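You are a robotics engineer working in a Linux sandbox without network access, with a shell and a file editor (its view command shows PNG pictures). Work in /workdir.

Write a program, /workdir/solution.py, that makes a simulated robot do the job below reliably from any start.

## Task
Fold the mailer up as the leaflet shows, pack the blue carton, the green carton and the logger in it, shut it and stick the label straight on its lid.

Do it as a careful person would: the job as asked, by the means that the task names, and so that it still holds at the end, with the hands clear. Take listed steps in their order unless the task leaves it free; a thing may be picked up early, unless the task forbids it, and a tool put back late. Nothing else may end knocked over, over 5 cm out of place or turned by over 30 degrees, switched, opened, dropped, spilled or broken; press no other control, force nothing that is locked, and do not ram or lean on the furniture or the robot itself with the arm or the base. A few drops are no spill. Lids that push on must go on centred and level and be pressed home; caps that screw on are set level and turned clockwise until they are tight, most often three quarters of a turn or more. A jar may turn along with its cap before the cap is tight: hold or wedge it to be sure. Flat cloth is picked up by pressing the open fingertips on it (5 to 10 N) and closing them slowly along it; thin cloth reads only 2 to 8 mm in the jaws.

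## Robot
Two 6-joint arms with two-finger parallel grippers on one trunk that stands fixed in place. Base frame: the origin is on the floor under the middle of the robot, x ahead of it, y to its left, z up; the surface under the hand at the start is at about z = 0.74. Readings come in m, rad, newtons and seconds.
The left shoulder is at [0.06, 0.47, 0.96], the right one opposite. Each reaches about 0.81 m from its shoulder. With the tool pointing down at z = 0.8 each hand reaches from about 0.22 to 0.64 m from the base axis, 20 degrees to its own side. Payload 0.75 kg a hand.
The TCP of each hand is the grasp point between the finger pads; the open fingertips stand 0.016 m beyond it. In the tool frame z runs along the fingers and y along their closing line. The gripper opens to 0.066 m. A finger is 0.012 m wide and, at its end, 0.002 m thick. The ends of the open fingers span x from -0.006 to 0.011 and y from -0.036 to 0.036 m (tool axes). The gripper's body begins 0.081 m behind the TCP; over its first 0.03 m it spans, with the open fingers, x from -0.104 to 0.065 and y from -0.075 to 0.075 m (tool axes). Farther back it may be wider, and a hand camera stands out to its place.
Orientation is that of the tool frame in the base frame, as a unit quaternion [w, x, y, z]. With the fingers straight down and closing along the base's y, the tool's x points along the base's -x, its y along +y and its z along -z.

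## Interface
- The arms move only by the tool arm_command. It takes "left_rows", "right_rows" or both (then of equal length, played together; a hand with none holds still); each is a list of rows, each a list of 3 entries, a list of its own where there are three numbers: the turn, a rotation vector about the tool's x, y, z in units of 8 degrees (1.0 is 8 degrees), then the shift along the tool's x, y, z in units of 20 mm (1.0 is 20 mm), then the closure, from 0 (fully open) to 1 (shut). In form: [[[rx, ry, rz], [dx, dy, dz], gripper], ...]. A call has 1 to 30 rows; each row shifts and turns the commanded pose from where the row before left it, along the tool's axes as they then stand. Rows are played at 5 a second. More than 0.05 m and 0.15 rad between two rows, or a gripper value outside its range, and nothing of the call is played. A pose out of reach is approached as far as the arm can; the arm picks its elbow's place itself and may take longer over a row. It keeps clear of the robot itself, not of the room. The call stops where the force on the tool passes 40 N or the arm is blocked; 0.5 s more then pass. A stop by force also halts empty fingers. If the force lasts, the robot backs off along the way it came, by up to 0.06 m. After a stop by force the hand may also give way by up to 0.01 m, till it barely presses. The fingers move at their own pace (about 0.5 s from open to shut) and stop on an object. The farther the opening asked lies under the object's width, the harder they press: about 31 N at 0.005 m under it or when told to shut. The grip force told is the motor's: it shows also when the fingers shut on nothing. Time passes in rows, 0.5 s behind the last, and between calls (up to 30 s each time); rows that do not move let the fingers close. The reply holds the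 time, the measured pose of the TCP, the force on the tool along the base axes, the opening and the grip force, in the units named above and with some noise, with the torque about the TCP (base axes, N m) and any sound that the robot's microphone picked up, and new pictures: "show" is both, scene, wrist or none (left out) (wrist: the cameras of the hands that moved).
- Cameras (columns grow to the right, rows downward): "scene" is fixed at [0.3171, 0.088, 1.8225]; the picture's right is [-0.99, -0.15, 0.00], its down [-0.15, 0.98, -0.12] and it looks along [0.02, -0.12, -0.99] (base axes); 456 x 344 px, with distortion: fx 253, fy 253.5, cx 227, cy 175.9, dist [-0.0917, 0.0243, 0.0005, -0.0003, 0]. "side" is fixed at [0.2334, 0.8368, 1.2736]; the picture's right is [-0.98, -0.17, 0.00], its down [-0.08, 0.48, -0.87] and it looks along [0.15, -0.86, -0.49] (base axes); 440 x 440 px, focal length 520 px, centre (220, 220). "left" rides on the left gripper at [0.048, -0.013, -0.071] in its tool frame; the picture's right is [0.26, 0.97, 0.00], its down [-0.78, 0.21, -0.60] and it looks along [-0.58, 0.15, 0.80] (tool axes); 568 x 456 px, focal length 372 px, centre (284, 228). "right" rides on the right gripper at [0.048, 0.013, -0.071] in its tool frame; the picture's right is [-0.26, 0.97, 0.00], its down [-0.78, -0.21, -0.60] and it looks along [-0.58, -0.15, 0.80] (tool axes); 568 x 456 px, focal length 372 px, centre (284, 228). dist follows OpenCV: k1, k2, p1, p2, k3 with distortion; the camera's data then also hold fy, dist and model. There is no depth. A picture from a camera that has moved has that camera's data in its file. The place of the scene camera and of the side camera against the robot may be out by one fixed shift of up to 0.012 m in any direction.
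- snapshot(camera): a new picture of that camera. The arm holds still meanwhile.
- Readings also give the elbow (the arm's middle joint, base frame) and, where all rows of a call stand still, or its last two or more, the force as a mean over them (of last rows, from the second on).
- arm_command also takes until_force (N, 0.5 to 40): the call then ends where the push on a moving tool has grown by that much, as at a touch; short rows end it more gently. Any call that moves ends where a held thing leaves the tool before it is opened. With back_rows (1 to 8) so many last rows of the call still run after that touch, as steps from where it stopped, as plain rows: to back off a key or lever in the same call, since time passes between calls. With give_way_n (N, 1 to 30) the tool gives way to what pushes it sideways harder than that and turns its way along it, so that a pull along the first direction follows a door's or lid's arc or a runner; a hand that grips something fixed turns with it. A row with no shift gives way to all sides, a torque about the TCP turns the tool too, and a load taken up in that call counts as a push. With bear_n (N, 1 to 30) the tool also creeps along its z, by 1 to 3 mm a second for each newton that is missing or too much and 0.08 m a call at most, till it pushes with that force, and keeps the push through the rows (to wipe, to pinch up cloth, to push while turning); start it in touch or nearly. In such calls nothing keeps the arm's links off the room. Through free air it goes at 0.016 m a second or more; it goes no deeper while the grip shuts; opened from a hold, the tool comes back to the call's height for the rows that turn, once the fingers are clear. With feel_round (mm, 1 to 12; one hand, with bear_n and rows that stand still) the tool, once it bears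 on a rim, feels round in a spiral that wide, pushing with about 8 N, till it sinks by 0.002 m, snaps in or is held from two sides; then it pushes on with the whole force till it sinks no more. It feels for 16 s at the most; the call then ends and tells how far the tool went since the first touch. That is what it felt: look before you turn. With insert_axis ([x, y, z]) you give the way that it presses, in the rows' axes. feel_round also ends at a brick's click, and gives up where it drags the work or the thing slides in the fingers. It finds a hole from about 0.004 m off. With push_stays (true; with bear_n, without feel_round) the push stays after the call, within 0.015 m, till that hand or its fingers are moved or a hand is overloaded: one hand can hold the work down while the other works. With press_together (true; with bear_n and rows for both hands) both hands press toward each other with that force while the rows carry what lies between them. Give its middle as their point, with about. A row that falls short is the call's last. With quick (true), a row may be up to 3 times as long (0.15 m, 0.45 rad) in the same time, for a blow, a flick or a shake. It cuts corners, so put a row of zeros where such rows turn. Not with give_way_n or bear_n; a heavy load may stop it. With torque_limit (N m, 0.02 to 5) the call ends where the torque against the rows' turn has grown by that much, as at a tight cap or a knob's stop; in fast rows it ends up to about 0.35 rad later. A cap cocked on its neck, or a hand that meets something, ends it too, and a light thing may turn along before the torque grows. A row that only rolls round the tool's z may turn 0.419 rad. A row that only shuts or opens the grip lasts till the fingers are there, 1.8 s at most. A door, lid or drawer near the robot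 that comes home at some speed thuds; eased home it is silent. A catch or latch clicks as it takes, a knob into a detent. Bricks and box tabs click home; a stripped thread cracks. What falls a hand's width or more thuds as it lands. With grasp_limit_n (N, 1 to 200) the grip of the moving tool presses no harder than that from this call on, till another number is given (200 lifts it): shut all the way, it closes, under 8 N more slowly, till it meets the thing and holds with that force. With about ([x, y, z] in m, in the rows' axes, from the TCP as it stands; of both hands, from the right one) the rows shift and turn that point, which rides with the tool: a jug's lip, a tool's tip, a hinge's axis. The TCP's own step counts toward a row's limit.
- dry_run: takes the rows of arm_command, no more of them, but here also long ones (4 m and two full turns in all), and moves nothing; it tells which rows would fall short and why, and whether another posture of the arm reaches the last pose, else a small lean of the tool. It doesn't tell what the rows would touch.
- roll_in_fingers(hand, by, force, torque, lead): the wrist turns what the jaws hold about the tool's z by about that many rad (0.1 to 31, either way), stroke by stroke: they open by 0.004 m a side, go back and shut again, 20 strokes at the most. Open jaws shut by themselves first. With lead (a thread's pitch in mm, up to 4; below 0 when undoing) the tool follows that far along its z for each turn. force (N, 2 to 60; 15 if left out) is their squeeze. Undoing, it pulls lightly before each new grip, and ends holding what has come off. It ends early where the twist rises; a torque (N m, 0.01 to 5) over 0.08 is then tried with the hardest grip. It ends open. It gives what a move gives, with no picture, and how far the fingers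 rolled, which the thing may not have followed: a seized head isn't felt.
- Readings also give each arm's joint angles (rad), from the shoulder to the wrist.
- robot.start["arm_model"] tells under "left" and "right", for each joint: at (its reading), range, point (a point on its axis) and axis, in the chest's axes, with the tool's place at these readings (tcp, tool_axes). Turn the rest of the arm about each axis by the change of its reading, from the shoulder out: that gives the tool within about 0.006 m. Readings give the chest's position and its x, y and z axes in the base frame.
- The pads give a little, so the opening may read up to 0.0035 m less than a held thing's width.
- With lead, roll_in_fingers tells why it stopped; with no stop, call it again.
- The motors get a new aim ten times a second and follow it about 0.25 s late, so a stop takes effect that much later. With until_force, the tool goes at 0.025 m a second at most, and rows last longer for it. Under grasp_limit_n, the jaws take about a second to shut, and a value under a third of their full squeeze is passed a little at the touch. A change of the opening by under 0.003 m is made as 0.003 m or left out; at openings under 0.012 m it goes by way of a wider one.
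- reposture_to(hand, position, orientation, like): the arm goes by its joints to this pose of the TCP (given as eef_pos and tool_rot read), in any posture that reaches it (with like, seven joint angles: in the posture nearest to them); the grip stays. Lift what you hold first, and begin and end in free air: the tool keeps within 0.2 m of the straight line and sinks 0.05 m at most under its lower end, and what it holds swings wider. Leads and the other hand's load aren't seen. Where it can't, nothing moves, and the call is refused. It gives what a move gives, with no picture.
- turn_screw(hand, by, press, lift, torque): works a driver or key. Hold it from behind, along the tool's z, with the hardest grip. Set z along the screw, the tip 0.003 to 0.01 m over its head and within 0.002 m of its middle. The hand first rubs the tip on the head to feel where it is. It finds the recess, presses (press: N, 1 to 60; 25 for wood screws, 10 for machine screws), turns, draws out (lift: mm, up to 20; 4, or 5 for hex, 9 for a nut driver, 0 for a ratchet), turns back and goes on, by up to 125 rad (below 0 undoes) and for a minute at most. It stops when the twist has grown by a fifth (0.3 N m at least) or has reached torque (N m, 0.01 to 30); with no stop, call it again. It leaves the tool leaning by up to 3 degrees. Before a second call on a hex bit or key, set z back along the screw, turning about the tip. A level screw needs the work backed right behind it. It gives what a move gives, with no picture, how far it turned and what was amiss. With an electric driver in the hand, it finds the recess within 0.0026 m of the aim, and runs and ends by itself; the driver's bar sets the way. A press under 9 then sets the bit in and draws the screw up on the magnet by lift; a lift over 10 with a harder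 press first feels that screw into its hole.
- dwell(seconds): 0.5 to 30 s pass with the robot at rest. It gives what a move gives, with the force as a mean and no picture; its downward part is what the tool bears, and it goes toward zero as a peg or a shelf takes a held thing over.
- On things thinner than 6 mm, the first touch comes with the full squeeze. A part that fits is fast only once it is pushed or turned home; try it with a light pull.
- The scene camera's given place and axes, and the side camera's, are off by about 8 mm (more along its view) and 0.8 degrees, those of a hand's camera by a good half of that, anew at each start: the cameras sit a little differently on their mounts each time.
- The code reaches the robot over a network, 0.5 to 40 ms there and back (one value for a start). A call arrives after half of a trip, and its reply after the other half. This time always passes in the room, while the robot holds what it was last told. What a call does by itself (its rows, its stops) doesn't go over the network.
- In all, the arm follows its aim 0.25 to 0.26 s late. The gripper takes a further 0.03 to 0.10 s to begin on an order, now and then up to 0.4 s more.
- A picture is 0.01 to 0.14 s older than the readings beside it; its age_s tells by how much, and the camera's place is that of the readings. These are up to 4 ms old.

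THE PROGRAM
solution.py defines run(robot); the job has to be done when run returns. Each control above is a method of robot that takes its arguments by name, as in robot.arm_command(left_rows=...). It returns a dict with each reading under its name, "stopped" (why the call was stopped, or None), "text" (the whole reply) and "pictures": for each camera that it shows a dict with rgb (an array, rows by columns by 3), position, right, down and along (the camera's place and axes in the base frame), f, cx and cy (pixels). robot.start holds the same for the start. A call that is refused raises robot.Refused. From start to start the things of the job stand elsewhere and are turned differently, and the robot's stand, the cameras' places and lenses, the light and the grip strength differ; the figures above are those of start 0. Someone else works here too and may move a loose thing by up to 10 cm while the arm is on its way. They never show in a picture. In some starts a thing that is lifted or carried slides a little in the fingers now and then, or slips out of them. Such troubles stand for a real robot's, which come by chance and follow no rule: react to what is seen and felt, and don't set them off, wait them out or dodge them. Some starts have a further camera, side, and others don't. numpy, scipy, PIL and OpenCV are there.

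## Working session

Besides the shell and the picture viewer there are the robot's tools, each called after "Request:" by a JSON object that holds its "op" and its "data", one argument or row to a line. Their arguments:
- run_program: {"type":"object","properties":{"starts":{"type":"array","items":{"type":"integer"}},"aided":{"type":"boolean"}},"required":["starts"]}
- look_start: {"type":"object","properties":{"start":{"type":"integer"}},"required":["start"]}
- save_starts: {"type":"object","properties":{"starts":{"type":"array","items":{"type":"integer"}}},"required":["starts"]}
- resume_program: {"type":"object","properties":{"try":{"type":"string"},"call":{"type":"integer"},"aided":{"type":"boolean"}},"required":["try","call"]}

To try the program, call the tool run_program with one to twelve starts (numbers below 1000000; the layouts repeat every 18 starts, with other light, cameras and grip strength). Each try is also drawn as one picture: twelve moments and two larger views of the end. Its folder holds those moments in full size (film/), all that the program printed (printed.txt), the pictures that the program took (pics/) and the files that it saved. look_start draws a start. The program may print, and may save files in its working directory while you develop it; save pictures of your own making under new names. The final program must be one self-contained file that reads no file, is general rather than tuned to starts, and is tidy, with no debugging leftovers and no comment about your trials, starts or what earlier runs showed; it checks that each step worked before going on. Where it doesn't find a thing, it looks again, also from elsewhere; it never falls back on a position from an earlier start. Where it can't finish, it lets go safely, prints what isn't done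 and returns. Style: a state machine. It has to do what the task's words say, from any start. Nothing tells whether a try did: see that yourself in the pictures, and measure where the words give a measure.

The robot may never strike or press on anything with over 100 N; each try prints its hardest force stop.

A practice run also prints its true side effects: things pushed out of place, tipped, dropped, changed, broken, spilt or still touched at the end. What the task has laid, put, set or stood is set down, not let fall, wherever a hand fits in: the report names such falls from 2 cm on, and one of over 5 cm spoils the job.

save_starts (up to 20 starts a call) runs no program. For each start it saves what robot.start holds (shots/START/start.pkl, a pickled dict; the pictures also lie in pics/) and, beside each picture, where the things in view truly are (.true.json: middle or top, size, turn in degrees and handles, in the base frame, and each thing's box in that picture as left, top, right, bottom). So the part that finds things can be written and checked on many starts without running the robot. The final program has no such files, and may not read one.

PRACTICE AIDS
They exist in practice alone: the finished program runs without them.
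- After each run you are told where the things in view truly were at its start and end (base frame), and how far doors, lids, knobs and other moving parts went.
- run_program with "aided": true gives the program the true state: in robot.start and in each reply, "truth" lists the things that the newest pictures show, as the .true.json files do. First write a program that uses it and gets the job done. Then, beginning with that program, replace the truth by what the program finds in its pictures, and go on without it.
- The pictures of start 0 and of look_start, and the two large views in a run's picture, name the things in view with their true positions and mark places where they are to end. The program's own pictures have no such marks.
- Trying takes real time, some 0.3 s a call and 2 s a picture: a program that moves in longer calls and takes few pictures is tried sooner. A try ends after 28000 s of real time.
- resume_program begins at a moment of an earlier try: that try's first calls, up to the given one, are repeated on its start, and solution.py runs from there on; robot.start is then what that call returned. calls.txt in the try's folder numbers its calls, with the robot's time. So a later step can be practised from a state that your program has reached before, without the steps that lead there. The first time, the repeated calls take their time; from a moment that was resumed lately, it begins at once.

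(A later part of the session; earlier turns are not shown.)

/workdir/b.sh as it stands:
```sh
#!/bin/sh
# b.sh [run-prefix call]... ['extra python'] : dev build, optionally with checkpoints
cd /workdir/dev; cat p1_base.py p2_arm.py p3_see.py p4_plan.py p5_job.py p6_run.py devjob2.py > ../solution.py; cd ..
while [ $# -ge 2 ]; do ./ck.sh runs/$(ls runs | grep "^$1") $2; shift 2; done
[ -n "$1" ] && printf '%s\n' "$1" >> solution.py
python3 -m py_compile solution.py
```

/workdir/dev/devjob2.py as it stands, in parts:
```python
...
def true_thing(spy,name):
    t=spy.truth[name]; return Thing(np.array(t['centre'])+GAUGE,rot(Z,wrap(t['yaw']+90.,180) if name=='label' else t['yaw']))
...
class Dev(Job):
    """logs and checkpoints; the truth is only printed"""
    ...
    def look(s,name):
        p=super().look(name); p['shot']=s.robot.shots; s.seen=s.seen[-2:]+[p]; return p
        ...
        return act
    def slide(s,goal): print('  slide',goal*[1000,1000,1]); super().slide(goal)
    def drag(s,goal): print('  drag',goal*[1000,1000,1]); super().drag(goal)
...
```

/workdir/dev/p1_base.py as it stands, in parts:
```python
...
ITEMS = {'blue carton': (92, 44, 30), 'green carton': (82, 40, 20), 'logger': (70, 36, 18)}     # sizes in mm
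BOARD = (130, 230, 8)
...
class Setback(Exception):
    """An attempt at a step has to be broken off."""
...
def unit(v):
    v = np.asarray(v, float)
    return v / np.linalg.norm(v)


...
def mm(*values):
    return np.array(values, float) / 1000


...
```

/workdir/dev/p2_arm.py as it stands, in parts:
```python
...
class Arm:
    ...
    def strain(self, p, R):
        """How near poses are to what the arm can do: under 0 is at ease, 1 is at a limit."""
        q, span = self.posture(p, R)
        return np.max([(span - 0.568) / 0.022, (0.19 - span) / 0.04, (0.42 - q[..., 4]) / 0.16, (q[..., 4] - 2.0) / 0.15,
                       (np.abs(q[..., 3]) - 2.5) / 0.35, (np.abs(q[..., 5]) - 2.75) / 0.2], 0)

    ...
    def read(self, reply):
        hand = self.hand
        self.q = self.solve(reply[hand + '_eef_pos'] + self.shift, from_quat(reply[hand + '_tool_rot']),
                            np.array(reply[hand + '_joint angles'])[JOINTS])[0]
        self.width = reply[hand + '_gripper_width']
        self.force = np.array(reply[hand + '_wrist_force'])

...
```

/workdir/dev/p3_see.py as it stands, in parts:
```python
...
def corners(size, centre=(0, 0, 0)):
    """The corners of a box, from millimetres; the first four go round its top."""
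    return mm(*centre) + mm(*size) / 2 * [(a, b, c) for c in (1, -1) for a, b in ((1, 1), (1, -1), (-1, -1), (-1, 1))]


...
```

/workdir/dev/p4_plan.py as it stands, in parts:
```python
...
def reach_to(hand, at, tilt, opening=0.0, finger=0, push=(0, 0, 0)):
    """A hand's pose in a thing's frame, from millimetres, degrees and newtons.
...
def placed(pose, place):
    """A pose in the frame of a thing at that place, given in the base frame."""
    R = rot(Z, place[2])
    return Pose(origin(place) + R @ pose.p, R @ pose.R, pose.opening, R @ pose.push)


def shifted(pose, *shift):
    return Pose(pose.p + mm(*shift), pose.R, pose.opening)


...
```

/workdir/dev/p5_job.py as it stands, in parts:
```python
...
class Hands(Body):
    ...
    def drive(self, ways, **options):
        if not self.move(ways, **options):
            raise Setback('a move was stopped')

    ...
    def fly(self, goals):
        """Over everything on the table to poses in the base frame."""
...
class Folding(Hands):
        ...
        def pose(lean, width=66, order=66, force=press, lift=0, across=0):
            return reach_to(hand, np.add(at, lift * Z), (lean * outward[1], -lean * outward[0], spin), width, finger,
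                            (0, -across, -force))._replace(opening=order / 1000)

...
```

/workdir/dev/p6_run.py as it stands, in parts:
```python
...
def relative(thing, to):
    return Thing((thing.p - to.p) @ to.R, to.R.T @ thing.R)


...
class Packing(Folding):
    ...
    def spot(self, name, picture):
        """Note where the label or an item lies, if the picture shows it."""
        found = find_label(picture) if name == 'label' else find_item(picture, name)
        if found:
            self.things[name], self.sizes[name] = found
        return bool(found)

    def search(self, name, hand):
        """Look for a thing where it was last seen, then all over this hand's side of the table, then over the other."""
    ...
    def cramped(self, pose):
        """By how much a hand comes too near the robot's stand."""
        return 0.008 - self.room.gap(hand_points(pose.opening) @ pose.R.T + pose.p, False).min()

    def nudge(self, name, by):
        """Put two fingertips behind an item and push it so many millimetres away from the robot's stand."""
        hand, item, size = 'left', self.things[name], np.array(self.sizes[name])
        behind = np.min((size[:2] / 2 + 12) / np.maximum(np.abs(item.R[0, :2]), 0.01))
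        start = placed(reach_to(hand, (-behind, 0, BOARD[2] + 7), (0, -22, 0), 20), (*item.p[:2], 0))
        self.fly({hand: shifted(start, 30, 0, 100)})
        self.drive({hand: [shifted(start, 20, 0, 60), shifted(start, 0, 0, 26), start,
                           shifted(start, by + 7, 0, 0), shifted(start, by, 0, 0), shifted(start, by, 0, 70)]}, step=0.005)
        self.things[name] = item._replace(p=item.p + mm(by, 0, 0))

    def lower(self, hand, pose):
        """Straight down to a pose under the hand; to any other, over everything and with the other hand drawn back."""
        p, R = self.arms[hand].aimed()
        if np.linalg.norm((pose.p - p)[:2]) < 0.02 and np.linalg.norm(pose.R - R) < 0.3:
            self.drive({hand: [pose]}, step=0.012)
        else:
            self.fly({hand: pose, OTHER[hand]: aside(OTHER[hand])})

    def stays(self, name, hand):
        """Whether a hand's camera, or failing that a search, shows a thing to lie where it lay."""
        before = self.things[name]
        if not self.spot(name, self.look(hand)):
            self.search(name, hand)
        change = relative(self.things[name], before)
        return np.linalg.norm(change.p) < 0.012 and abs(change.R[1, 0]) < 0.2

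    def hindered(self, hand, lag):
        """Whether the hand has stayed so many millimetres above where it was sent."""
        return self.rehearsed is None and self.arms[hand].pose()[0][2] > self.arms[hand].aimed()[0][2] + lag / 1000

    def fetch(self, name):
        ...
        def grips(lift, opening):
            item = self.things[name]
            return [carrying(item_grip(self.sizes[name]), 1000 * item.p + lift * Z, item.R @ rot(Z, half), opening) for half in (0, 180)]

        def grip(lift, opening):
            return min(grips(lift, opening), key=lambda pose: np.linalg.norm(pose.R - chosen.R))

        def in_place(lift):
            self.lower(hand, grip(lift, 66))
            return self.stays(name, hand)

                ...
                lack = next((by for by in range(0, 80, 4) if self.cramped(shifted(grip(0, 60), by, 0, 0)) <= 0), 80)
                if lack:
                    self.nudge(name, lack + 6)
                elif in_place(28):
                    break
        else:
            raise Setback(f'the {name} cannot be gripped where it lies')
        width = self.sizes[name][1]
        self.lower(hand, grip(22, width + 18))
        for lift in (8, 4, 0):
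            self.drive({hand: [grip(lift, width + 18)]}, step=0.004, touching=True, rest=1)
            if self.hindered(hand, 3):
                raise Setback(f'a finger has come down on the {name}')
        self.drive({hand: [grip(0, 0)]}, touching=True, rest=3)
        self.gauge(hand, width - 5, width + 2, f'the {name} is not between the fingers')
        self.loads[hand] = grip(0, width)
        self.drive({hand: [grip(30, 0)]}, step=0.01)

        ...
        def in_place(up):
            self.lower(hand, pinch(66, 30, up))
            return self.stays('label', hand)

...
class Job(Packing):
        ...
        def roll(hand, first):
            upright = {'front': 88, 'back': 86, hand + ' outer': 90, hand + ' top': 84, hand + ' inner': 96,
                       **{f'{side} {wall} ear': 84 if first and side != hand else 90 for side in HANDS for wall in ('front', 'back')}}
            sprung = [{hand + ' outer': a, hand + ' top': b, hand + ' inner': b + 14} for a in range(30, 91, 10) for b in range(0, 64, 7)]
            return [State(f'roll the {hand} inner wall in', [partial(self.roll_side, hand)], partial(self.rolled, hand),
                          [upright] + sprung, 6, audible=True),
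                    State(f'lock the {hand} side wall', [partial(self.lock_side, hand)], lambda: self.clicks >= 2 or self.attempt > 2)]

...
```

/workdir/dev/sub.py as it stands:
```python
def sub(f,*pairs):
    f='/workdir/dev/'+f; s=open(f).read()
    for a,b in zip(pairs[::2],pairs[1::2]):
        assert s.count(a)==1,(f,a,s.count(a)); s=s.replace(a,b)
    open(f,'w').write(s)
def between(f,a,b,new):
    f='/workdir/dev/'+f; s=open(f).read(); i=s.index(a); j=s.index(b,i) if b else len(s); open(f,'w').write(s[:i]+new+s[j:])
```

```bash
cd /workdir/dev; cp p6_run.py p6_v8.py; python3 - <<'E'
exec(open('sub.py').read())
between('p6_run.py','    def nudge(self, name, by):','    def lower(self','''    def nudge(self, name, by):
        """Press the fingertips on an item and slide it by a shift in millimetres."""
        hand, item, way = 'left', self.things[name], unit(by)
        top = placed(reach_to(hand, (BOARD[2] + self.sizes[name][2] + 2) * Z - 4 * way, (0, -22, 0), 10), (*item.p[:2], 0))
        moved = shifted(top, *by)
        self.fly({hand: shifted(top, 0, 0, 60)})
        self.drive({hand: [shifted(top, 0, 0, 10)]})
        self.drive({hand: [top, top._replace(push=-7 * Z), moved._replace(push=3 * way - 7 * Z), moved._replace(push=-7 * Z), moved]},
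                   step=0.003, touching=True)
        self.drive({hand: [shifted(moved, 0, 0, 60)]})
        self.things[name] = item._replace(p=item.p + mm(*by))

    def has_room(self, name, grip):
        """Whether the hand has room to grip an item; if not, slide it away from the robot's stand, or a neighbour away from it."""
        lack = next((by for by in range(0, 80, 4) if self.cramped(shifted(grip, by, 0, 0)) <= 0), 80)
        if lack:
            self.nudge(name, (lack + 6) * X)
            return False
        item, picture = self.things[name], self.look('left')
        for other in ITEMS:
            if other != name and self.spot(other, picture):
                near, top = relative(self.things[other], item), corners(self.sizes[other])[:4]
                along, across, _ = 1000 * (np.linspace(top, np.roll(top, 1, 0), 20).reshape(-1, 3) @ near.R.T + near.p).T
                gap = np.abs(across[np.abs(along) < 16]).min(initial=np.inf) - self.sizes[name][1] / 2
                if gap < 16:
                    self.nudge(other, (24 - gap) * np.sign(near.p[1]) * item.R[:, 1])
                    return False
        return True

''')
between('p6_run.py','''        def in_place(lift):
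            self.lower(hand, grip(lift, 66))''','''        self.drive({hand: [grip(0, 0)]}, touching=True, rest=3)''','''        def ready(lift):
            self.lower(hand, grip(lift, 66))
            return self.stays(name, hand) and self.has_room(name, grip(0, 60))

        for _ in range(8):
            chosen = min(grips(0, 60), key=lambda pose: max(0, self.arms[hand].strain(pose.p, pose.R)) + 20 * max(0, self.cramped(pose)))
            if ready(85) and ready(28):
                break
        else:
            raise Setback(f'the {name} cannot be gripped where it lies')
        width = self.sizes[name][1]
        opening = width + (14, 10, 18)[self.attempt % 3]
        self.lower(hand, grip(22, opening))
        for lift in (8, 4, 0):
            self.drive({hand: [grip(lift, opening)]}, step=0.004, touching=True, rest=1)
            if self.hindered(hand, 3):
                raise Setback(f'a finger has come down on the {name} or its neighbour')
''')
sub('devjob2.py',"    def slide(s,goal): print(","    def nudge(s,name,by): print('  nudge',name,by); super().nudge(name,by)\n    def slide(s,goal): print(")
E
cd ..; ./b.sh 124_start108 424 "TAIL=1; TRACE=True; UNTIL='fold the left wing in'; ANGLES={'back':89,'lid':0,'tuck':12}"
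```

```text
(no output)
```

Request:
{"op": "resume_program", "data": {
  "try": "124_start108",
  "call": 424,
  "aided": true
}}

```text
start 108: the program ran to its end; ended at 937 s after 111 calls; force stops 0; side effects: none; picture: runs/127_start108/film.png
truly, at the start (base frame, m): mailer middle [0.334, -0.028, 0.741], turned -114.0 degrees; blue carton middle [0.273, 0.338, 0.763], turned 86.0 degrees; mailer inside top [0.338, -0.03, 0.743], turned -114.0 degrees; green carton middle [0.348, 0.332, 0.758], turned 86.0 degrees; logger middle [0.419, 0.327, 0.757], turned 86.0 degrees; label middle [0.395, -0.325, 0.815], turned -70.0 degrees; sample board middle [0.348, 0.332, 0.744], turned 86.0 degrees; mailer left inner wall middle [0.409, 0.14, 0.741], turned to 0.0 degrees (shut 90.0, open 0.0); mailer front wall middle [0.26, 0.005, 0.741], turned to 0.0 degrees (shut 90.0, open 0.0); mailer right outer wall middle [0.283, -0.141, 0.741], turned to -0.0 degrees (shut 90.0, open 0.0); mailer right front ear middle [0.213, -0.102, 0.741], turned to -0.0 degrees (shut 90.0, open 0.0); mailer left wall top middle [0.397, 0.112, 0.741], turned to 0.0 degrees (shut 90.0, open 0.0); mailer right wall top middle [0.271, -0.169, 0.741], turned to 0.0 degrees (shut 90.0, open 0.0); mailer back wall middle [0.408, -0.062, 0.741], turned to -0.0 degrees (shut 90.0, open 0.0); mailer right back ear middle [0.36, -0.167, 0.741], turned to 0.0 degrees (shut 90.0, open 0.0); mailer right inner wall middle [0.258, -0.197, 0.741], turned to 0.0 degrees (shut 90.0, open 0.0)
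truly, at the end (base frame, m): mailer middle [0.44, 0.061, 0.741], turned -89.0 degrees; blue carton middle [0.441, 0.116, 0.758], turned 180.0 degrees; mailer inside top [0.444, 0.061, 0.743], turned -89.0 degrees; green carton middle [0.442, 0.009, 0.753], turned 1.0 degrees; logger middle [0.44, 0.059, 0.752], turned 0.0 degrees; label middle [0.395, -0.325, 0.815], turned -70.0 degrees; mailer left lid wing middle [0.494, 0.166, 0.85], turned to 0.4 degrees (shut 90.0, open 0.0); mailer right lid wing middle [0.497, -0.043, 0.85], turned to -0.7 degrees (shut 90.0, open 0.0); mailer tuck flap middle [0.491, 0.061, 0.925], turned to 14.1 degrees (shut 90.0, open 0.0); mailer left wall top middle [0.439, 0.153, 0.797], turned to 80.2 degrees (shut 90.0, open 0.0); mailer right wall top middle [0.441, -0.032, 0.797], turned to 79.7 degrees (shut 90.0, open 0.0); mailer lid middle [0.495, 0.061, 0.849], turned to -0.6 degrees (shut 90.0, open 0.0); mailer left outer wall middle [0.439, 0.157, 0.769], turned to 89.6 degrees (shut 90.0, open 0.0); mailer left inner wall middle [0.439, 0.15, 0.771], turned to 98.9 degrees (shut 90.0, open 0.0); mailer right outer wall middle [0.441, -0.035, 0.769], turned to 89.6 degrees (shut 90.0, open 0.0); mailer right inner wall middle [0.44, -0.028, 0.771], turned to 99.4 degrees (shut 90.0, open 0.0)
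truly, parts that move: mailer left inner wall turns from 90 (shut) to 0 (open) degrees: 0 at the start, 0 to 98.9 on the way, 98.9 at the end; mailer front wall turns from 90 (shut) to 0 (open) degrees: 0 at the start, 0 to 89.4 on the way, 89.4 at the end; mailer right outer wall turns from 90 (shut) to 0 (open) degrees: -0 at the start, -0 to 89.6 on the way, 89.6 at the end; mailer right front ear turns from 90 (shut) to 0 (open) degrees: -0 at the start, -0 to -0 on the way, -0 at the end; mailer left wall top turns from 90 (shut) to 0 (open) degrees: 0 at the start, 0 to 80.2 on the way, 80.2 at the end; mailer right wall top turns from 90 (shut) to 0 (open) degrees: 0 at the start, 0 to 79.7 on the way, 79.7 at the end; mailer back wall turns from 90 (shut) to 0 (open) degrees: -0 at the start, -0 to 89.4 on the way, 89.4 at the end; mailer right back ear turns from 90 (shut) to 0 (open) degrees: 0 at the start, 0 to 89.5 on the way, 89.5 at the end
undone [] calls 535 real 180 s
```

```bash
cd /workdir; cut -c1-130 runs/$(ls runs | tail -1)/out.txt
```

```text
  [431] front=90 back=89 tuck=14(14) Lbe=90 Lfe=90 Lo=90(90) Lt=80(80) Li=99(99) Rbe=90 Rfe=90 Ro=90(90) Rt=80(80) Ri=99(99) | [43
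434 pack the blue carton
  spot blue carton [ 0.1  0.6 -2. ] -0.4 
  nudge blue carton [14.  0.  0.]
      439 l tip [-152.8  275.7   41.9] err [ 0.5 -2.8  1.9] F [-2.2  0.2 -2.5] w 9.9
  spot blue carton [ 0.4  0.7 -1.7] -0.4 
  spot blue carton [-1.1  0.8 -1.6] -0.3 
  NOT SEEN green carton
  NOT SEEN logger
  spot blue carton [-1.4  0.9 -0.1] -0.2 
  NOT SEEN green carton
  NOT SEEN logger
      451 l tip [-163.2  275.3   33. ] err [-0.3 -0.7  0. ] F [ 0.7 -0.6  4.1] w 58.0
      452 l tip [-161.7  275.3   28.7] err [ 1.1 -0.7 -0.3] F [1.2 0.8 2.9] w 58.0
      453 l tip [-162.9  275.6   24.4] err [-0.1 -0.4 -0.5] F [2.  0.6 3.9] w 58.0
      454 l tip [-163.4  276.    24.3] err [-0.5 -0.1 -0.6] F [-1.8  0.6  2.6] w 42.1
  held blue carton [-1.6  0.  -3.2] [ 0.  -1.8  0.6] err [-0.2  0.6  0.5]
      463 l tip [ 3.5 50.6 49.1] err [0.7 0.3 0. ] F [ 1.3 -1.8  2.9] w 42.1
      464 l tip [ 2.8 50.6 36.4] err [ 0.1  0.3 -0.7] F [ 0.6 -0.7  2.6] w 42.1
      465 l tip [ 3.2 50.2 29.1] err [ 0.4 -0.1  2. ] F [-0.7  1.5  5.8] w 42.1
      466 l tip [ 3.2 50.3 27.3] err [0.4 0.  0.2] F [-1.5  0.9  2.6] w 50.2
  [472] front=90(89) back=89(89) Lfe=90(90) | [439.8  59.2   0.6] [ 0.6 -0.5 -0.4] 
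  in blue carton [ 0.9 53.5 18. ] 0 tilt 0
472 pack the green carton
  spot green carton [ 0.8  1.  -1.2] -0.5 
  NOT SEEN blue carton
  spot logger [ 0.5 -0.8 -0.1] 0.1 
  spot green carton [ 0.5  1.  -0.5] -0.6 
  NOT SEEN blue carton
  NOT SEEN logger
      480 l tip [-91.2 272.2  24.1] err [-1.2 -0.7 -0.4] F [-0.2  0.1  3.6] w 54.1
      481 l tip [-90.2 272.   20.2] err [-0.2 -0.9 -0.3] F [0.9 0.5 2.8] w 54.1
      482 l tip [-90.1 271.9  16.2] err [-0.2 -1.  -0.2] F [ 1.3 -1.8  4.5] w 54.1
      483 l tip [-90.5 272.1  15.9] err [-0.6 -0.8 -0.5] F [-2.5  1.6  3.2] w 38.0
  held green carton [-0.6  0.3  0.3] [-0.   0.4  0.8] err [-0.2 -0.6  0.5]
      491 l tip [  2.2 -50.9  37.4] err [ 0.6  0.2 -0.2] F [ 0.9 -1.   3.2] w 38.0
      492 l tip [  1.9 -51.2  25. ] err [ 0.3 -0.2 -0.6] F [ 0.8 -0.6  3.1] w 38.0
      493 l tip [  2.7 -52.3  19.7] err [ 1.1 -1.2  4.1] F [-1.9  2.1  9.2] w 38.0
      494 l tip [  1.7 -50.7  14.8] err [ 0.1  0.3 -0.8] F [-1.5  1.9  3.4] w 46.0
  [500]  | [439.6  59.1   0.6] [-0.6  0.5 -0.4] 
  in green carton [  2.1 -50.5  13. ] -1 tilt 0
500 pack the logger
  spot logger [ 0.6  1.3 -1.7] -0.3 
  NOT SEEN blue carton
  NOT SEEN green carton
  NOT SEEN logger
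  spot logger [0.5 1.8 2. ] 0.2 
  spot logger [0.3 0.7 0.1] 0.0 
  NOT SEEN blue carton
  NOT SEEN green carton
  spot logger [-0.4  0.9 -1.2] -0.1 
  NOT SEEN blue carton
  NOT SEEN green carton
      515 l tip [-93.1 260.1  23.2] err [ 0.4  0.  -0.6] F [ 1.8 -1.4  3.2] w 49.7
      516 l tip [-93.  259.7  19.3] err [ 0.6 -0.4 -0.5] F [ 1.6 -1.3  3.9] w 49.7
      517 l tip [-93.6 260.1  15.3] err [ 0.   0.  -0.5] F [1.1 0.1 3.4] w 49.7
      518 l tip [-93.4 260.   15. ] err [ 0.2 -0.1 -0.8] F [ 2.2 -0.6  4.4] w 34.8
  held logger [-0.   0.7  0.3] [-0.1 -0.9  0.3] err [1.2 1.  0.4]
      526 l tip [ 1.7 -1.5 32.6] err [ 0.7  1.7 -0.9] F [0.1 0.2 3.2] w 34.8
      527 l tip [ 1.9 -2.2 21.5] err [ 0.9  1.  -0. ] F [ 1.8 -1.   3.3] w 34.8
      528 l tip [ 1.8 -1.8 13.2] err [0.8 1.4 1.7] F [-2.6  2.3  5.2] w 34.8
      529 l tip [ 1.5 -1.1 10.6] err [ 0.5  2.  -0.9] F [-2.   2.3  3.2] w 41.9
  [535] Rbe=90(90) | [439.7  59.1   0.6] [-0.6 -0.5 -0.4] 
  in blue carton [ 2.1 55.5 18. ] -1 tilt 0
  in green carton [  2.1 -51.5  13. ] 0 tilt 0
  in logger [ 0.6 -1.5 12. ] -1 tilt 0
undone [] calls 535 real 180 s
```

```bash
cd /workdir/dev; cp p6_v8.py p6_run.py; python3 - <<'E'
exec(open('sub.py').read())
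sub('p6_run.py','''        behind = np.min((size[:2] / 2 + 12) / np.maximum(np.abs(item.R[0, :2]), 0.01))
''','''        behind = np.min((size[:2] / 2 + 12) / np.maximum(np.abs(item.R[0, :2]), 0.01)) + 0.4 * (size[2] - 7)
''',
'''        self.lower(hand, grip(22, width + 18))
        for lift in (8, 4, 0):
            self.drive({hand: [grip(lift, width + 18)]}, step=0.004, touching=True, rest=1)
            if self.hindered(hand, 3):
                raise Setback(f'a finger has come down on the {name}')
''','''        narrow = width + (9, 5, 14)[self.attempt % 3]
        self.lower(hand, grip(22, narrow))
        for lift in (8, 4, 0):     # opening wide at each depth pushes a close neighbour out of the way
            self.drive({hand: [grip(lift + 4, narrow)] * 2 + [grip(lift, narrow)] * 2 + [grip(lift, 66)]}, step=0.004, touching=True, rest=2)
            if self.hindered(hand, 3):
                raise Setback(f'a finger has come down on the {name} or its neighbour')
''')
E
cd ..; cat > dev/t_gap.py <<'E'
GAP=4
_fetch=Dev.fetch
def fetch2(s,name):
    if name=='green carton' and s.attempt==0:
        s.search('logger','left'); s.search('green carton','left')
        L,G=s.things['logger'],s.things['green carton']; d=1000*(G.p-L.p)*[1,1,0]; across=G.R[:,1]*np.sign(G.R[:,1]@d); gap=d@across-38; print('gap',gap)
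        yaw=np.degrees(np.arctan2(across[1],across[0]))
        st=lambda x,z: placed(reach_to('left',(-x*across[0],-x*across[1],z),(0,0,0),20),(*L.p[:2],0))
        s.fly({'left':st(34,90)}); s.drive({'left':[st(34,40),st(34,15),st(24.5-(gap-GAP),15),st(24.5-(gap-GAP),15),st(34,15),st(34,90)]},step=0.004,touching=True)
        s.search('logger','left'); s.search('green carton','left'); print('true gap',1000*(true_thing(s.robot,'green carton').p-true_thing(s.robot,'logger').p)@across-38)
    _fetch(s,name)
Dev.fetch=fetch2
E
./b.sh 124_start108 424 "TAIL=1; TRACE=True; UNTIL='fold the left wing in'; ANGLES={'back':89,'lid':0,'tuck':12}
$(cat dev/t_gap.py)"
```

```text
(no output)
```

Request:
{"op": "resume_program", "data": {
  "try": "124_start108",
  "call": 424,
  "aided": true
}}

```text
start 108: the program ran to its end; ended at 981 s after 118 calls; force stops 0; side effects: none; picture: runs/128_start108/film.png
truly, at the start (base frame, m): mailer middle [0.334, -0.028, 0.741], turned -114.0 degrees; blue carton middle [0.273, 0.338, 0.763], turned 86.0 degrees; mailer inside top [0.338, -0.03, 0.743], turned -114.0 degrees; green carton middle [0.348, 0.332, 0.758], turned 86.0 degrees; logger middle [0.419, 0.327, 0.757], turned 86.0 degrees; label middle [0.395, -0.325, 0.815], turned -70.0 degrees; sample board middle [0.348, 0.332, 0.744], turned 86.0 degrees; mailer left inner wall middle [0.409, 0.14, 0.741], turned to 0.0 degrees (shut 90.0, open 0.0); mailer front wall middle [0.26, 0.005, 0.741], turned to 0.0 degrees (shut 90.0, open 0.0); mailer right outer wall middle [0.283, -0.141, 0.741], turned to -0.0 degrees (shut 90.0, open 0.0); mailer right front ear middle [0.213, -0.102, 0.741], turned to -0.0 degrees (shut 90.0, open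 0.0); mailer left wall top middle [0.397, 0.112, 0.741], turned to 0.0 degrees (shut 90.0, open 0.0); mailer right wall top middle [0.271, -0.169, 0.741], turned to 0.0 degrees (shut 90.0, open 0.0); mailer back wall middle [0.408, -0.062, 0.741], turned to -0.0 degrees (shut 90.0, open 0.0); mailer right back ear middle [0.36, -0.167, 0.741], turned to 0.0 degrees (shut 90.0, open 0.0); mailer right inner wall middle [0.258, -0.197, 0.741], turned to 0.0 degrees (shut 90.0, open 0.0)
truly, at the end (base frame, m): mailer middle [0.439, 0.061, 0.741], turned -90.0 degrees; blue carton middle [0.441, 0.118, 0.758], turned -1.0 degrees; mailer inside top [0.443, 0.061, 0.743], turned -90.0 degrees; green carton middle [0.438, 0.01, 0.753], turned 0.0 degrees; logger middle [0.439, 0.061, 0.752], turned 1.0 degrees; label middle [0.395, -0.325, 0.815], turned -70.0 degrees; mailer left lid wing middle [0.494, 0.166, 0.85], turned to 0.4 degrees (shut 90.0, open 0.0); mailer right lid wing middle [0.496, -0.043, 0.85], turned to -0.7 degrees (shut 90.0, open 0.0); mailer tuck flap middle [0.49, 0.062, 0.925], turned to 14.1 degrees (shut 90.0, open 0.0); mailer left wall top middle [0.438, 0.154, 0.797], turned to 80.2 degrees (shut 90.0, open 0.0); mailer right wall top middle [0.44, -0.031, 0.797], turned to 79.7 degrees (shut 90.0, open 0.0); mailer lid middle [0.495, 0.062, 0.849], turned to -0.6 degrees (shut 90.0, open 0.0); mailer left outer wall middle [0.438, 0.157, 0.769], turned to 89.6 degrees (shut 90.0, open 0.0); mailer left inner wall middle [0.438, 0.15, 0.771], turned to 98.9 degrees (shut 90.0, open 0.0); mailer right outer wall middle [0.44, -0.035, 0.769], turned to 89.6 degrees (shut 90.0, open 0.0); mailer right inner wall middle [0.44, -0.028, 0.771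], turned to 99.4 degrees (shut 90.0, open 0.0)
truly, parts that move: mailer left inner wall turns from 90 (shut) to 0 (open) degrees: 0 at the start, 0 to 98.9 on the way, 98.9 at the end; mailer front wall turns from 90 (shut) to 0 (open) degrees: 0 at the start, 0 to 89.4 on the way, 89.4 at the end; mailer right outer wall turns from 90 (shut) to 0 (open) degrees: -0 at the start, -0 to 89.6 on the way, 89.6 at the end; mailer right front ear turns from 90 (shut) to 0 (open) degrees: -0 at the start, -0 to -0 on the way, -0 at the end; mailer left wall top turns from 90 (shut) to 0 (open) degrees: 0 at the start, 0 to 80.2 on the way, 80.2 at the end; mailer right wall top turns from 90 (shut) to 0 (open) degrees: 0 at the start, 0 to 79.7 on the way, 79.7 at the end; mailer back wall turns from 90 (shut) to 0 (open) degrees: -0 at the start, -0 to 89.4 on the way, 89.4 at the end; mailer right back ear turns from 90 (shut) to 0 (open) degrees: 0 at the start, 0 to 89.5 on the way, 89.5 at the end
undone [] calls 542 real 217 s
```

```bash
cd /workdir; cut -c1-130 runs/$(ls runs | tail -1)/out.txt | grep -v "held\| r tip"
```

```text
  [431] front=90 back=89 tuck=14(14) Lbe=90 Lfe=90 Lo=90(90) Lt=80(80) Li=99(99) Rbe=90 Rfe=90 Ro=90(90) Rt=80(80) Ri=99(99) | [43
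434 pack the blue carton
  spot blue carton [ 0.3  0.5 -2.9] -0.3 
  nudge blue carton 14
  spot blue carton [-0.   0.8 -2.5] 0.1 
  spot blue carton [-0.5  0.4 -0.7] -0.0 
      445 l tip [-147.9  275.7   31.2] err [ 0.4 -0.  -1.1] F [0.  0.1 3. ] w 66.0
      446 l tip [-148.8  275.7   26.9] err [-0.5 -0.1 -1.4] F [ 0.  -0.7  3.2] w 66.0
      447 l tip [-149.   276.6   22.6] err [-0.7  0.8 -1.7] F [0.1 0.3 3. ] w 66.0
      448 l tip [-149.1  276.6   22.5] err [-0.8  0.8 -1.7] F [ 0.6 -0.2  4. ] w 42.1
      456 l tip [ 3.7 52.6 42.9] err [ 0.4  1.1 -1.2] F [ 0.2 -0.7  3. ] w 42.1
      457 l tip [ 3.6 52.8 30.4] err [ 0.2  1.2 -1.7] F [-0.7  0.6  2.6] w 42.1
      458 l tip [ 4.3 51.8 23.3] err [0.9 0.3 1.1] F [-0.6  0.8  5.2] w 42.1
      459 l tip [ 4.  52.8 20.7] err [ 0.6  1.2 -1.5] F [-1.7  1.4  2.5] w 50.2
  [465] front=90(89) back=89(89) Lfe=90(90) | [439.2  60.    0.5] [-0.1  0.3  0.5] 
  in blue carton [ 2.6 53.6 18. ] -1 tilt 0
465 pack the green carton
  spot logger [ 0.7 -0.9 -1.7] 0.4 
  spot green carton [-0.5 -0.7 -5. ] -0.1 
gap 33.333648666769946
      472 l tip [ 17.9 262.6  89.4] err [ 0.7 -1.2 -0.7] F [ 0.1 -0.1 -5.7] w 20.0
  spot logger [0.2 0.2 0.5] 2.6 
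  spot green carton [-0.6 -0.5 -3.4] 0.1 
true gap 2.9056528676596685
  spot green carton [ 0.8  1.3 -2.1] -0.5 
  spot green carton [ 0.4  1.2 -0.6] -0.5 
      482 l tip [-91.2 269.9  26.6] err [-0.5 -2.1  2.2] F [-2.8  0.4 10.9] w 65.8
      483 l tip [-88.3 269.2  25.5] err [ 2.2 -2.8  5.1] F [-3.8  0.3 20.2] w 65.5
pack the green carton: a finger has come down on the green carton or its neighbour
      484 l tip [-88.2 258.   95.3] err [ 1.6 -1.  -0.2] F [-0.4  0.2 -6.1] w 66.0
  [488]  | [439.4  60.1   0.5] [0.2 0.5 0.5] 
pack the green carton: attempt 2
  spot green carton [ 1.   1.2 -2.6] -0.4 
  spot green carton [ 0.4  0.7 -0.5] -0.3 
      494 l tip [-91.7 271.8  23.6] err [-1.   0.1 -0.9] F [-0.7 -0.1  2.9] w 66.0
      495 l tip [-91.3 272.1  20. ] err [-0.7  0.4 -0.5] F [-2.3  1.4  3.7] w 65.8
      496 l tip [-92.2 271.8  15.8] err [-1.6  0.2 -0.7] F [-2.5  1.2  4.7] w 65.8
      497 l tip [-92.  272.4  15.2] err [-1.4  0.7 -1.3] F [ 1.  -2.3  3.4] w 38.0
      505 l tip [  0.3 -51.3  34.9] err [-1.6  0.2 -1.2] F [0.3 1.  3.5] w 38.0
      506 l tip [  0.5 -51.7  24. ] err [-1.3 -0.2 -0.2] F [ 0.3 -1.1  2.8] w 38.0
      507 l tip [  0.8 -52.1  16.3] err [-1.  -0.6  2.1] F [-2.6  3.4  6.8] w 38.0
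      508 l tip [  1.  -50.6  12.7] err [-0.9  0.8 -1.4] F [-3.   4.1  2.6] w 46.0
  [514] Rbe=90(90) | [439.2  59.9   0.5] [-0.   0.3  0.5] 
  in green carton [ -1.4 -50.3  13. ] -1 tilt 0
514 pack the logger
  spot logger [ 0.   0.2 -2.1] 0.1 
  spot logger [0.4 0.1 0.2] -0.1 
  spot logger [-0.1  0.5 -1.2] -0.2 
      522 l tip [-32.9 284.7  21.6] err [-0.9  0.7 -2.2] F [-1.3  1.   2.4] w 65.8
      523 l tip [-34.4 284.7  17.6] err [-2.3  0.7 -2.2] F [-1.2  0.4  3.5] w 65.8
      524 l tip [-33.4 285.   13.4] err [-1.4  0.9 -2.4] F [-0.4  1.2  3.1] w 65.8
      525 l tip [-32.9 285.   13. ] err [-0.9  0.9 -2.8] F [ 3.5 -1.9  4.9] w 34.8
      533 l tip [ 2.  -1.6 28.3] err [-0.3  1.5 -2.3] F [-1.6  1.7  1.6] w 34.8
      534 l tip [ 2.  -1.7 17.9] err [-0.2  1.5 -0.7] F [ 1.4 -1.5  2.9] w 34.8
      535 l tip [ 2.2 -1.3  9.7] err [-0.1  1.8  1.1] F [-3.9  4.5  5.8] w 34.8
      536 l tip [ 2.4 -1.2  9.2] err [0.1 1.9 0.6] F [-5.3  7.7  5.7] w 41.6
  [542]  | [439.2  60.    0.5] [-0.   0.3  0.5] 
  in blue carton [ 2.5 56.7 18. ] -2 tilt 0
  in green carton [ -1.5 -51.3  13. ] -1 tilt 0
  in logger [ 0.  -0.3 12. ] 0 tilt 0
undone [] calls 542 real 217 s
```

```bash
cd /workdir; ./b.sh "TAIL=1; TRACE=True; UNTIL='raise the front wall'"
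```

```text
(no output)
```

Request:
{"op": "run_program", "data": {
  "starts": [112,113],
  "aided": true
}}

```text
start 112: the program ran to its end; ended at 201 s after 122 calls; force stops 0; side effects: none; picture: runs/129_start112/film.png
truly, at the start (base frame, m): mailer middle [0.324, -0.04, 0.741], turned -126.0 degrees; blue carton middle [0.389, 0.283, 0.763], turned -174.0 degrees; mailer inside top [0.328, -0.042, 0.743], turned -126.0 degrees; green carton middle [0.381, 0.357, 0.758], turned -174.0 degrees; logger middle [0.373, 0.429, 0.757], turned -174.0 degrees; label middle [0.337, -0.311, 0.815], turned -104.0 degrees; mailer right outer wall middle [0.252, -0.14, 0.741], turned to -0.0 degrees (shut 90.0, open 0.0); mailer front wall middle [0.258, 0.008, 0.741], turned to 0.0 degrees (shut 90.0, open 0.0); mailer right front ear middle [0.192, -0.087, 0.741], turned to -0.0 degrees (shut 90.0, open 0.0); mailer back wall middle [0.391, -0.087, 0.741], turned to -0.0 degrees (shut 90.0, open 0.0); mailer right wall top middle [0.234, -0.165, 0.741], turned to 0.0 degrees (shut 90.0, open 0.0); mailer right back ear middle [0.322, -0.181, 0.741], turned to 0.0 degrees (shut 90.0, open 0.0); mailer left front ear middle [0.327, 0.101, 0.741], turned to -0.0 degrees (shut 90.0, open 0.0); sample board middle [0.381, 0.357, 0.744], turned -174.0 degrees; mailer left inner wall middle [0.432, 0.11, 0.741], turned to 0.0 degrees (shut 90.0, open 0.0); mailer right inner wall middle [0.217, -0.19, 0.741], turned to 0.0 degrees (shut 90.0, open 0.0)
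truly, at the end (base frame, m): mailer middle [0.391, 0.024, 0.742], turned -120.0 degrees; blue carton middle [0.389, 0.283, 0.763], turned -174.0 degrees; mailer inside top [0.395, 0.022, 0.743], turned -120.0 degrees; green carton middle [0.381, 0.357, 0.758], turned -174.0 degrees; logger middle [0.373, 0.429, 0.757], turned -174.0 degrees; label middle [0.337, -0.311, 0.815], turned -104.0 degrees; mailer left front ear middle [0.382, 0.163, 0.75], turned to 0.0 degrees (shut 90.0, open 0.0); mailer right inner wall middle [0.298, -0.135, 0.75], turned to 16.3 degrees (shut 90.0, open 0.0); mailer right wall top middle [0.313, -0.11, 0.742], turned to 0.6 degrees (shut 90.0, open 0.0); mailer right outer wall middle [0.329, -0.083, 0.742], turned to 0.1 degrees (shut 90.0, open 0.0); mailer front wall middle [0.322, 0.064, 0.751], turned to 19.6 degrees (shut 90.0, open 0.0); mailer right front ear middle [0.265, -0.037, 0.75], turned to 0.0 degrees (shut 90.0, open 0.0); mailer left inner wall middle [0.484, 0.182, 0.749], turned to 15.5 degrees (shut 90.0, open 0.0); mailer left outer wall middle [0.453, 0.13, 0.742], turned to 0.1 degrees (shut 90.0, open 0.0); mailer left wall top middle [0.469, 0.157, 0.742], turned to 0.1 degrees (shut 90.0, open 0.0); label feeder middle [0.374, -0.32, 0.777], turned -104.0 degrees
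truly, parts that move: mailer right outer wall turns from 90 (shut) to 0 (open) degrees: -0 at the start, -0.2 to 0.1 on the way, 0.1 at the end; mailer front wall turns from 90 (shut) to 0 (open) degrees: 0 at the start, 0 to 42.5 on the way, 19.6 at the end; mailer right front ear turns from 90 (shut) to 0 (open) degrees: -0 at the start, -0 to -0 on the way, 0 at the end; mailer back wall turns from 90 (shut) to 0 (open) degrees: -0 at the start, -0 to -0 on the way, -0 at the end; mailer right wall top turns from 90 (shut) to 0 (open) degrees: 0 at the start, 0 to 5.4 on the way, 0.6 at the end; mailer right back ear turns from 90 (shut) to 0 (open) degrees: 0 at the start, 0 to 0.1 on the way, 0.1 at the end; mailer left front ear turns from 90 (shut) to 0 (open) degrees: -0 at the start, -0 to -0 on the way, 0 at the end; mailer left inner wall turns from 90 (shut) to 0 (open) degrees: 0 at the start, 0 to 36.8 on the way, 15.5 at the end
undone [] calls 122 real 239 s

start 113: the program ran to its end; ended at 225 s after 136 calls; force stops 1, the hardest at 40 N; side effects: none; picture: runs/129_start113/film.png
truly, at the start (base frame, m): mailer middle [0.283, 0.015, 0.741], turned -90.0 degrees; blue carton middle [0.377, 0.322, 0.763], turned -94.0 degrees; mailer inside top [0.287, 0.015, 0.743], turned -90.0 degrees; green carton middle [0.303, 0.328, 0.758], turned -94.0 degrees; logger middle [0.231, 0.334, 0.757], turned -94.0 degrees; label middle [0.35, -0.379, 0.815], turned -61.0 degrees; mailer right back ear middle [0.363, -0.101, 0.741], turned to 0.0 degrees (shut 90.0, open 0.0); mailer right outer wall middle [0.283, -0.109, 0.741], turned to -0.0 degrees (shut 90.0, open 0.0); mailer back wall middle [0.364, 0.015, 0.741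], turned to -0.0 degrees (shut 90.0, open 0.0); mailer right wall top middle [0.283, -0.14, 0.741], turned to 0.0 degrees (shut 90.0, open 0.0); mailer right lid wing middle [0.445, -0.089, 0.741], turned to 0.0 degrees (shut 90.0, open 0.0); mailer lid middle [0.444, 0.016, 0.741], turned to -0.0 degrees (shut 90.0, open 0.0); mailer right inner wall middle [0.284, -0.17, 0.741], turned to 0.0 degrees (shut 90.0, open 0.0); mailer right front ear middle [0.203, -0.102, 0.741], turned to -0.0 degrees (shut 90.0, open 0.0); mailer front wall middle [0.201, 0.014, 0.741], turned to 0.0 degrees (shut 90.0, open 0.0); mailer tuck flap middle [0.52, 0.016, 0.741], turned to -0.0 degrees (shut 90.0, open 0.0)
truly, at the end (base frame, m): mailer middle [0.393, -0.01, 0.742], turned -88.0 degrees; blue carton middle [0.377, 0.322, 0.763], turned -94.0 degrees; mailer inside top [0.397, -0.01, 0.743], turned -88.0 degrees; green carton middle [0.303, 0.328, 0.758], turned -94.0 degrees; logger middle [0.231, 0.334, 0.757], turned -94.0 degrees; label middle [0.35, -0.379, 0.815], turned -61.0 degrees; mailer left inner wall middle [0.387, 0.173, 0.749], turned to 14.4 degrees (shut 90.0, open 0.0); mailer left front ear middle [0.31, 0.103, 0.749], turned to 0.2 degrees (shut 90.0, open 0.0); mailer right front ear middle [0.317, -0.129, 0.749], turned to 0.1 degrees (shut 90.0, open 0.0); mailer right inner wall middle [0.399, -0.194, 0.75], turned to 15.5 degrees (shut 90.0, open 0.0); mailer left wall top middle [0.388, 0.144, 0.742], turned to 0.4 degrees (shut 90.0, open 0.0); mailer left outer wall middle [0.389, 0.113, 0.742], turned to 0.5 degrees (shut 90.0, open 0.0); mailer right wall top middle [0.398, -0.165, 0.742], turned to 0.6 degrees (shut 90.0, open 0.0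); mailer right outer wall middle [0.397, -0.134, 0.742], turned to 0.3 degrees (shut 90.0, open 0.0); label feeder middle [0.383, -0.361, 0.777], turned -61.0 degrees; sample board middle [0.303, 0.328, 0.744], turned -94.0 degrees
truly, parts that move: mailer right back ear turns from 90 (shut) to 0 (open) degrees: 0 at the start, 0 to 1 on the way, 0.4 at the end; mailer right outer wall turns from 90 (shut) to 0 (open) degrees: -0 at the start, -0.2 to 0.9 on the way, 0.3 at the end; mailer back wall turns from 90 (shut) to 0 (open) degrees: -0 at the start, -0 to 0.2 on the way, -0 at the end; mailer right wall top turns from 90 (shut) to 0 (open) degrees: 0 at the start, -0.1 to 6.5 on the way, 0.6 at the end; mailer right lid wing turns from 90 (shut) to 0 (open) degrees: 0 at the start, 0 to 0.4 on the way, 0.4 at the end; mailer lid turns from 90 (shut) to 0 (open) degrees: -0 at the start, -0 to -0 on the way, -0 at the end; mailer right inner wall turns from 90 (shut) to 0 (open) degrees: 0 at the start, -0.1 to 36.8 on the way, 15.5 at the end; mailer right front ear turns from 90 (shut) to 0 (open) degrees: -0 at the start, -0 to 0.1 on the way, 0.1 at the end
undone [] calls 136 real 264 s
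```

```bash
cd /workdir; for n in 112 113; do echo == $n; cut -c1-125 runs/$(ls runs | grep start$n | tail -1)/out.txt | grep -v "spot" | awk '/pry the front wall/{f=1} f||!/ tip /' | head -70; done
```

```text
== 112
0 survey the table
  gauge [0.5 1.1 0. ] [0.  0.  0.2]
  [39]  | [324.8 -39.3 -35.8] [ 0.3 -0.4  0.2] 
39 pry the left side flap
  slide [370. -20. -30.]
  [57]  | [365.4 -21.5 -31.3] [-0.2 -0.6 -0.3] 
  [73] Li=15(16) | [363.6 -27.1 -31.3] [ 0.  -1.2 -0.3] 
73 pry the right side flap
  slide [380.  20. -30.]
  [90]  | [381.8  20.6 -30.4] [ 0.3 -0.5 -0.4] 
  [106] Ri=14(16) | [386.9  27.7 -30.6] [ 0.4 -0.4 -0.6] 
106 pry the front wall
  by left
      111 l tip [-84.6  75.6   4.1] err [-2.8  0.6  1.1] F [-4.6  5.4 23. ] w 65.8
      112 l tip [-78.4  75.4   3.3] err [3.2 0.4 0.8] F [ 4.1 -5.7 16.4] w 66.1
      113 l tip [-77.7  75.5   2.8] err [2.3 0.5 1.2] F [-4.7  5.  21.9] w 63.8
      114 l tip [-77.8  75.5   2.8] err [1.2 0.5 1.3] F [-6.5  6.9 21.9] w 62.6
      116 l tip [-70.2  75.7  21.4] err [2.9 0.7 0.5] F [-13.2  12.6  27.9] w 58.9
      117 l tip [-69.1  74.4  23.9] err [ 4.  -0.5  3. ] F [-6.6  4.9  3.5] w 65.5
      118 l tip [-72.6  75.   93.1] err [0.6 0.1 2.1] F [ 2.1 -2.2 -5.4] w 66.1
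  [122] front=18(20) | [391.3  24.  -30.5] [-0.2 -1.1 -0.5] 
undone [] calls 122 real 239 s
== 113
0 survey the table
  gauge [0.1 1.6 0. ] [0.  0.  0.2]
  [39]  | [283.1  16.9   0.1] [0.  0.2 0.1] 
39 pry the left side flap
  slide [330. -20.   0.]
  [57]  | [330.6   3.2  -2.6] [ 0.5  0.5 -0.6] 
  [73] Li=15(14) | [331.   -5.5  -3. ] [ 0.9 -0.1 -0. ] 
73 pry the right side flap
  [89] Ri=16(16) | [332.3   2.2  -2.8] [0.2 0.6 0.2] 
89 pry the front wall
  slide [390.  -0.   0.]
      94 l tip [51.6 79.9  3.6] err [1.6 0.  0.3] F [ 5.9 -4.8 17.2] w 0.0
      94 r tip [51.  77.4  4.4] err [ 0.9 -2.5  1.1] F [ 0.4  0.9 16.8] w 0.0
      95 l tip [56.8 79.2  3.6] err [ 4.  -0.9  0.4] F [-4.2  2.1 16.7] w 0.0
      95 r tip [54.7 74.5  4.3] err [ 1.6 -5.2  1. ] F [-9.2 -5.3 16.1] w 0.0
      96 l tip [57.1 79.1  3.8] err [ 1.  -1.2  0.5] F [-11.    5.2  14.7] w 0.0
      96 r tip [54.9 74.4  4.3] err [-2.2 -5.1  1. ] F [-10.8  -3.7  16.7] w 0.0
      97 l tip [60.3 78.9  3.8] err [-1.8 -1.9  0.5] F [-13.4   6.8  16.3] w 0.0
      97 r tip [57.9 74.   4.5] err [-5.9 -5.3  1.2] F [-12.5  -3.6  17. ] w 0.0
   > 98 stopped in row 3 (left hand): the force on the tool passed its limit at 40 N (the readings are from after the stop); 
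      98 l tip [62.9 74.8  6.1] err [-9.6 -6.4  2.8] F [ 4.4 -5.6  2. ] w 9.7
      98 r tip [64.9 74.1  4.9] err [-11.   -4.5   1.6] F [7.8 5.6 2.3] w 0.0
moving the mailer: a move was stopped
      99 l tip [74.8 90.5 71.2] err [-0.3  3.2 -4.9] F [ 0.4 -0.9 -7. ] w 22.0
      99 r tip [73.5 85.9 72.2] err [-4.  -0.2 -2.7] F [ 0.5  0.  -5.1] w 12.0
  [103]  | [344.2   0.3  -1.7] [0.1 0.7 0.3] 
  slide [390.  -0.   0.]
      108 l tip [52.2 81.2  4. ] err [2.2 1.3 0.7] F [-1.1  1.2 14.5] w 0.0
      108 r tip [51.1 78.5  4.3] err [ 1.1 -1.3  1. ] F [ 0.2 -0.8 16.3] w 0.0
      109 l tip [55.9 80.8  3.6] err [3.  0.7 0.4] F [-11.1   8.2  15.3] w 0.0
      109 r tip [54.9 77.4  4.4] err [ 1.7 -2.4  1.2] F [-12.3  -6.3  14.6] w 0.0
      110 l tip [57.6 80.6  3.8] err [1.2 0.3 0.5] F [-13.    8.   15.6] w 0.0
      110 r tip [56.1 76.8  4.5] err [-1.  -2.8  1.3] F [-10.3  -5.1  15.3] w 0.0
      111 l tip [63.7 79.9  3.8] err [ 1.  -0.7  0.5] F [-12.5   7.6  14.6] w 0.0
      111 r tip [61.4 75.5  4.6] err [-2.6 -3.7  1.3] F [-12.5  -5.5  15. ] w 0.0
      112 l tip [72.6 78.9  4. ] err [-0.9 -2.3  0.7] F [-13.    5.6  16.2] w 0.0
      112 r tip [73.3 75.3  4.5] err [-2.6 -3.3  1.2] F [-12.7  -4.5  14.8] w 0.0
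      113 l tip [82.3 78.7  4.1] err [-1.9 -3.2  0.7] F [-13.    5.8  14.5] w 0.0
      113 r tip [86.4 74.9  4.4] err [-1.5 -3.   1.2] F [-12.7  -3.9  16.4] w 0.0
      114 l tip [91.7 79.3  3.8] err [-1.8 -3.1  0.6] F [-13.9   6.   15.1] w 0.0
      114 r tip [98.  75.7  4.4] err [-0.1 -1.8  1. ] F [-13.4  -4.   16.6] w 0.0
      115 l tip [91.8 79.3  3.8] err [-1.7 -3.1  0.6] F [-3.  -1.8 15.3] w 0.0
      115 r tip [98.1 77.5  4.4] err [0. 0. 1.] F [-13.2  -4.5  17.6] w 0.0
      116 l tip [48.6 77.5 73.9] err [-1.4 -2.5  0.6] F [ 1.5 -1.5 -4.7] w 0.0
      116 r tip [51.3 77.6 76.4] err [ 1.1 -2.3  3.2] F [ 9.9  7.6 -3.6] w 0.0
  [120] tuck=5(-0) | [387.9  -6.7   1.1] [ 0.8 -0.3  0.1] 
  by left
      125 l tip [-82.3  77.3   2.2] err [-0.6  2.2 -0.8] F [ 1.4 -1.8 19. ] w 65.5
      126 l tip [-79.6  75.8   1.8] err [ 2.1  0.8 -0.7] F [ 2.1 -4.2 19.5] w 65.8
      127 l tip [-78.   75.8   0.6] err [ 2.   0.7 -0.8] F [-3.8  4.7 22. ] w 62.8
      128 l tip [-77.   75.8   0.6] err [ 2.   0.8 -0.8] F [-1.5  0.8 22.4] w 60.7
      130 l tip [-74.5  73.6  18.4] err [-2.  -1.5 -2.1] F [-5.4  6.  25.2] w 52.3
      131 l tip [-74.7  71.4  22.5] err [-2.3 -3.6  2.1] F [ 2.  -2.8  2.7] w 65.4
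      132 l tip [-69.9  75.2  90.6] err [2.6 0.3 0.2] F [ 0.5 -1.  -4.5] w 66.0
  [136] front=15(17) tuck=0(-0) | [392.9  -8.3   1.7] [-0.2  0.1 -0.3] 
undone [] calls 136 real 264 s
```

```bash
cd /workdir; awk '{printf "%s%s ", $1, ($4=="snapshot"?"s":"")}' runs/124_start112/calls.txt | cut -c280-900; echo; cd dev; python3 replay.py 124_start112 'pry the right side flap' 2>&1 | head -24 | cut -c1-160
```

```text
85 86 87 88 89 90 91 92 93 94 95 96s 97s 98s 99 100s 101s 102 103 104 105 106 107 108 109 110 111 112s 113s 114s 115 116s 117s 118 119 120 121 122 123 124 125 126 127 128s 129s 130s 131 132s 133s 134 135 136 137 138 139 140 141 142 143 144s 145s 146s 147 148s 149s 150 151 152 153 154 155 156 157 158 159 160s 161s 162s 163 164s 165s 166 167 168 169 170 171 172 173 174 175 176s 177s 178s 179 180s 181s 182 183 184 185 186 187 188 189 190 191s 192s 193s 194 195s 196s 197 198 199 200 201 202 203s 204s 205s 206 207s 208s 209 210 211 212 213 214 215 216 217 218s 219s 220s 221 222s 223s 224 225 226 227 228 229 230 231 232

   pry the right side flap
   slide [380.  20. -30.]
   118  | [391.1   9.9 -30.9]
   136 Ri=14 | [396.6  18.3 -31.1]
   pry the front wall
   153  | [396.2  18.3 -30.9]
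pry the front wall: attempt 2
   170  | [396.9  20.1 -31. ]
pry the front wall: attempt 3
   187  | [396.6  20.7 -30.3]
pry the front wall: attempt 4
   204 front=17 | [400.5  20.  -30.3]
   raise the front wall
   220 front=76 | [406.6  17.2 -33.5]
   pry the tuck flap
   drag [390. -20. -40.]
   232  | [388.8 -17.6 -39.4]
   248  | [387.5 -14.6 -39.5]
pry the tuck flap: attempt 2
   264 tuck=13 | [385.2 -11.3 -39.9]
   raise the back wall
   drag [320. -10. -10.]
   276  | [315.8  -5.3  -9.7]
   302 back=77 tuck=17 Lfe=3 | [320.2  -5.4  -7.3]
```

```bash
cd /workdir/dev; python3 mkck.py 124_start112 'pry the front wall' 98 2>&1 | head -3; cd ..; ./b.sh 124_start112 98 "TAIL=1; TRACE=True; UNTIL='raise the front wall'; ANGLES={'left inner':15,'right inner':15}; PEEK=('pry',); FINE=False; ONLY=('front','Lfe')"
```

```text
124_start112 place [324.7 -39.3 -35.8] gauge [0.7 0.7 0. ] grip (58, 0)
  left [ 0.4  0.2  0.2 -2.   0.2 -5.9] [ 1.1 -2.7  1.6]
  right [-0.  -0.4  0.4 -0.2  1.7 -4.2] [ 6.8  3.  -0.3]
```

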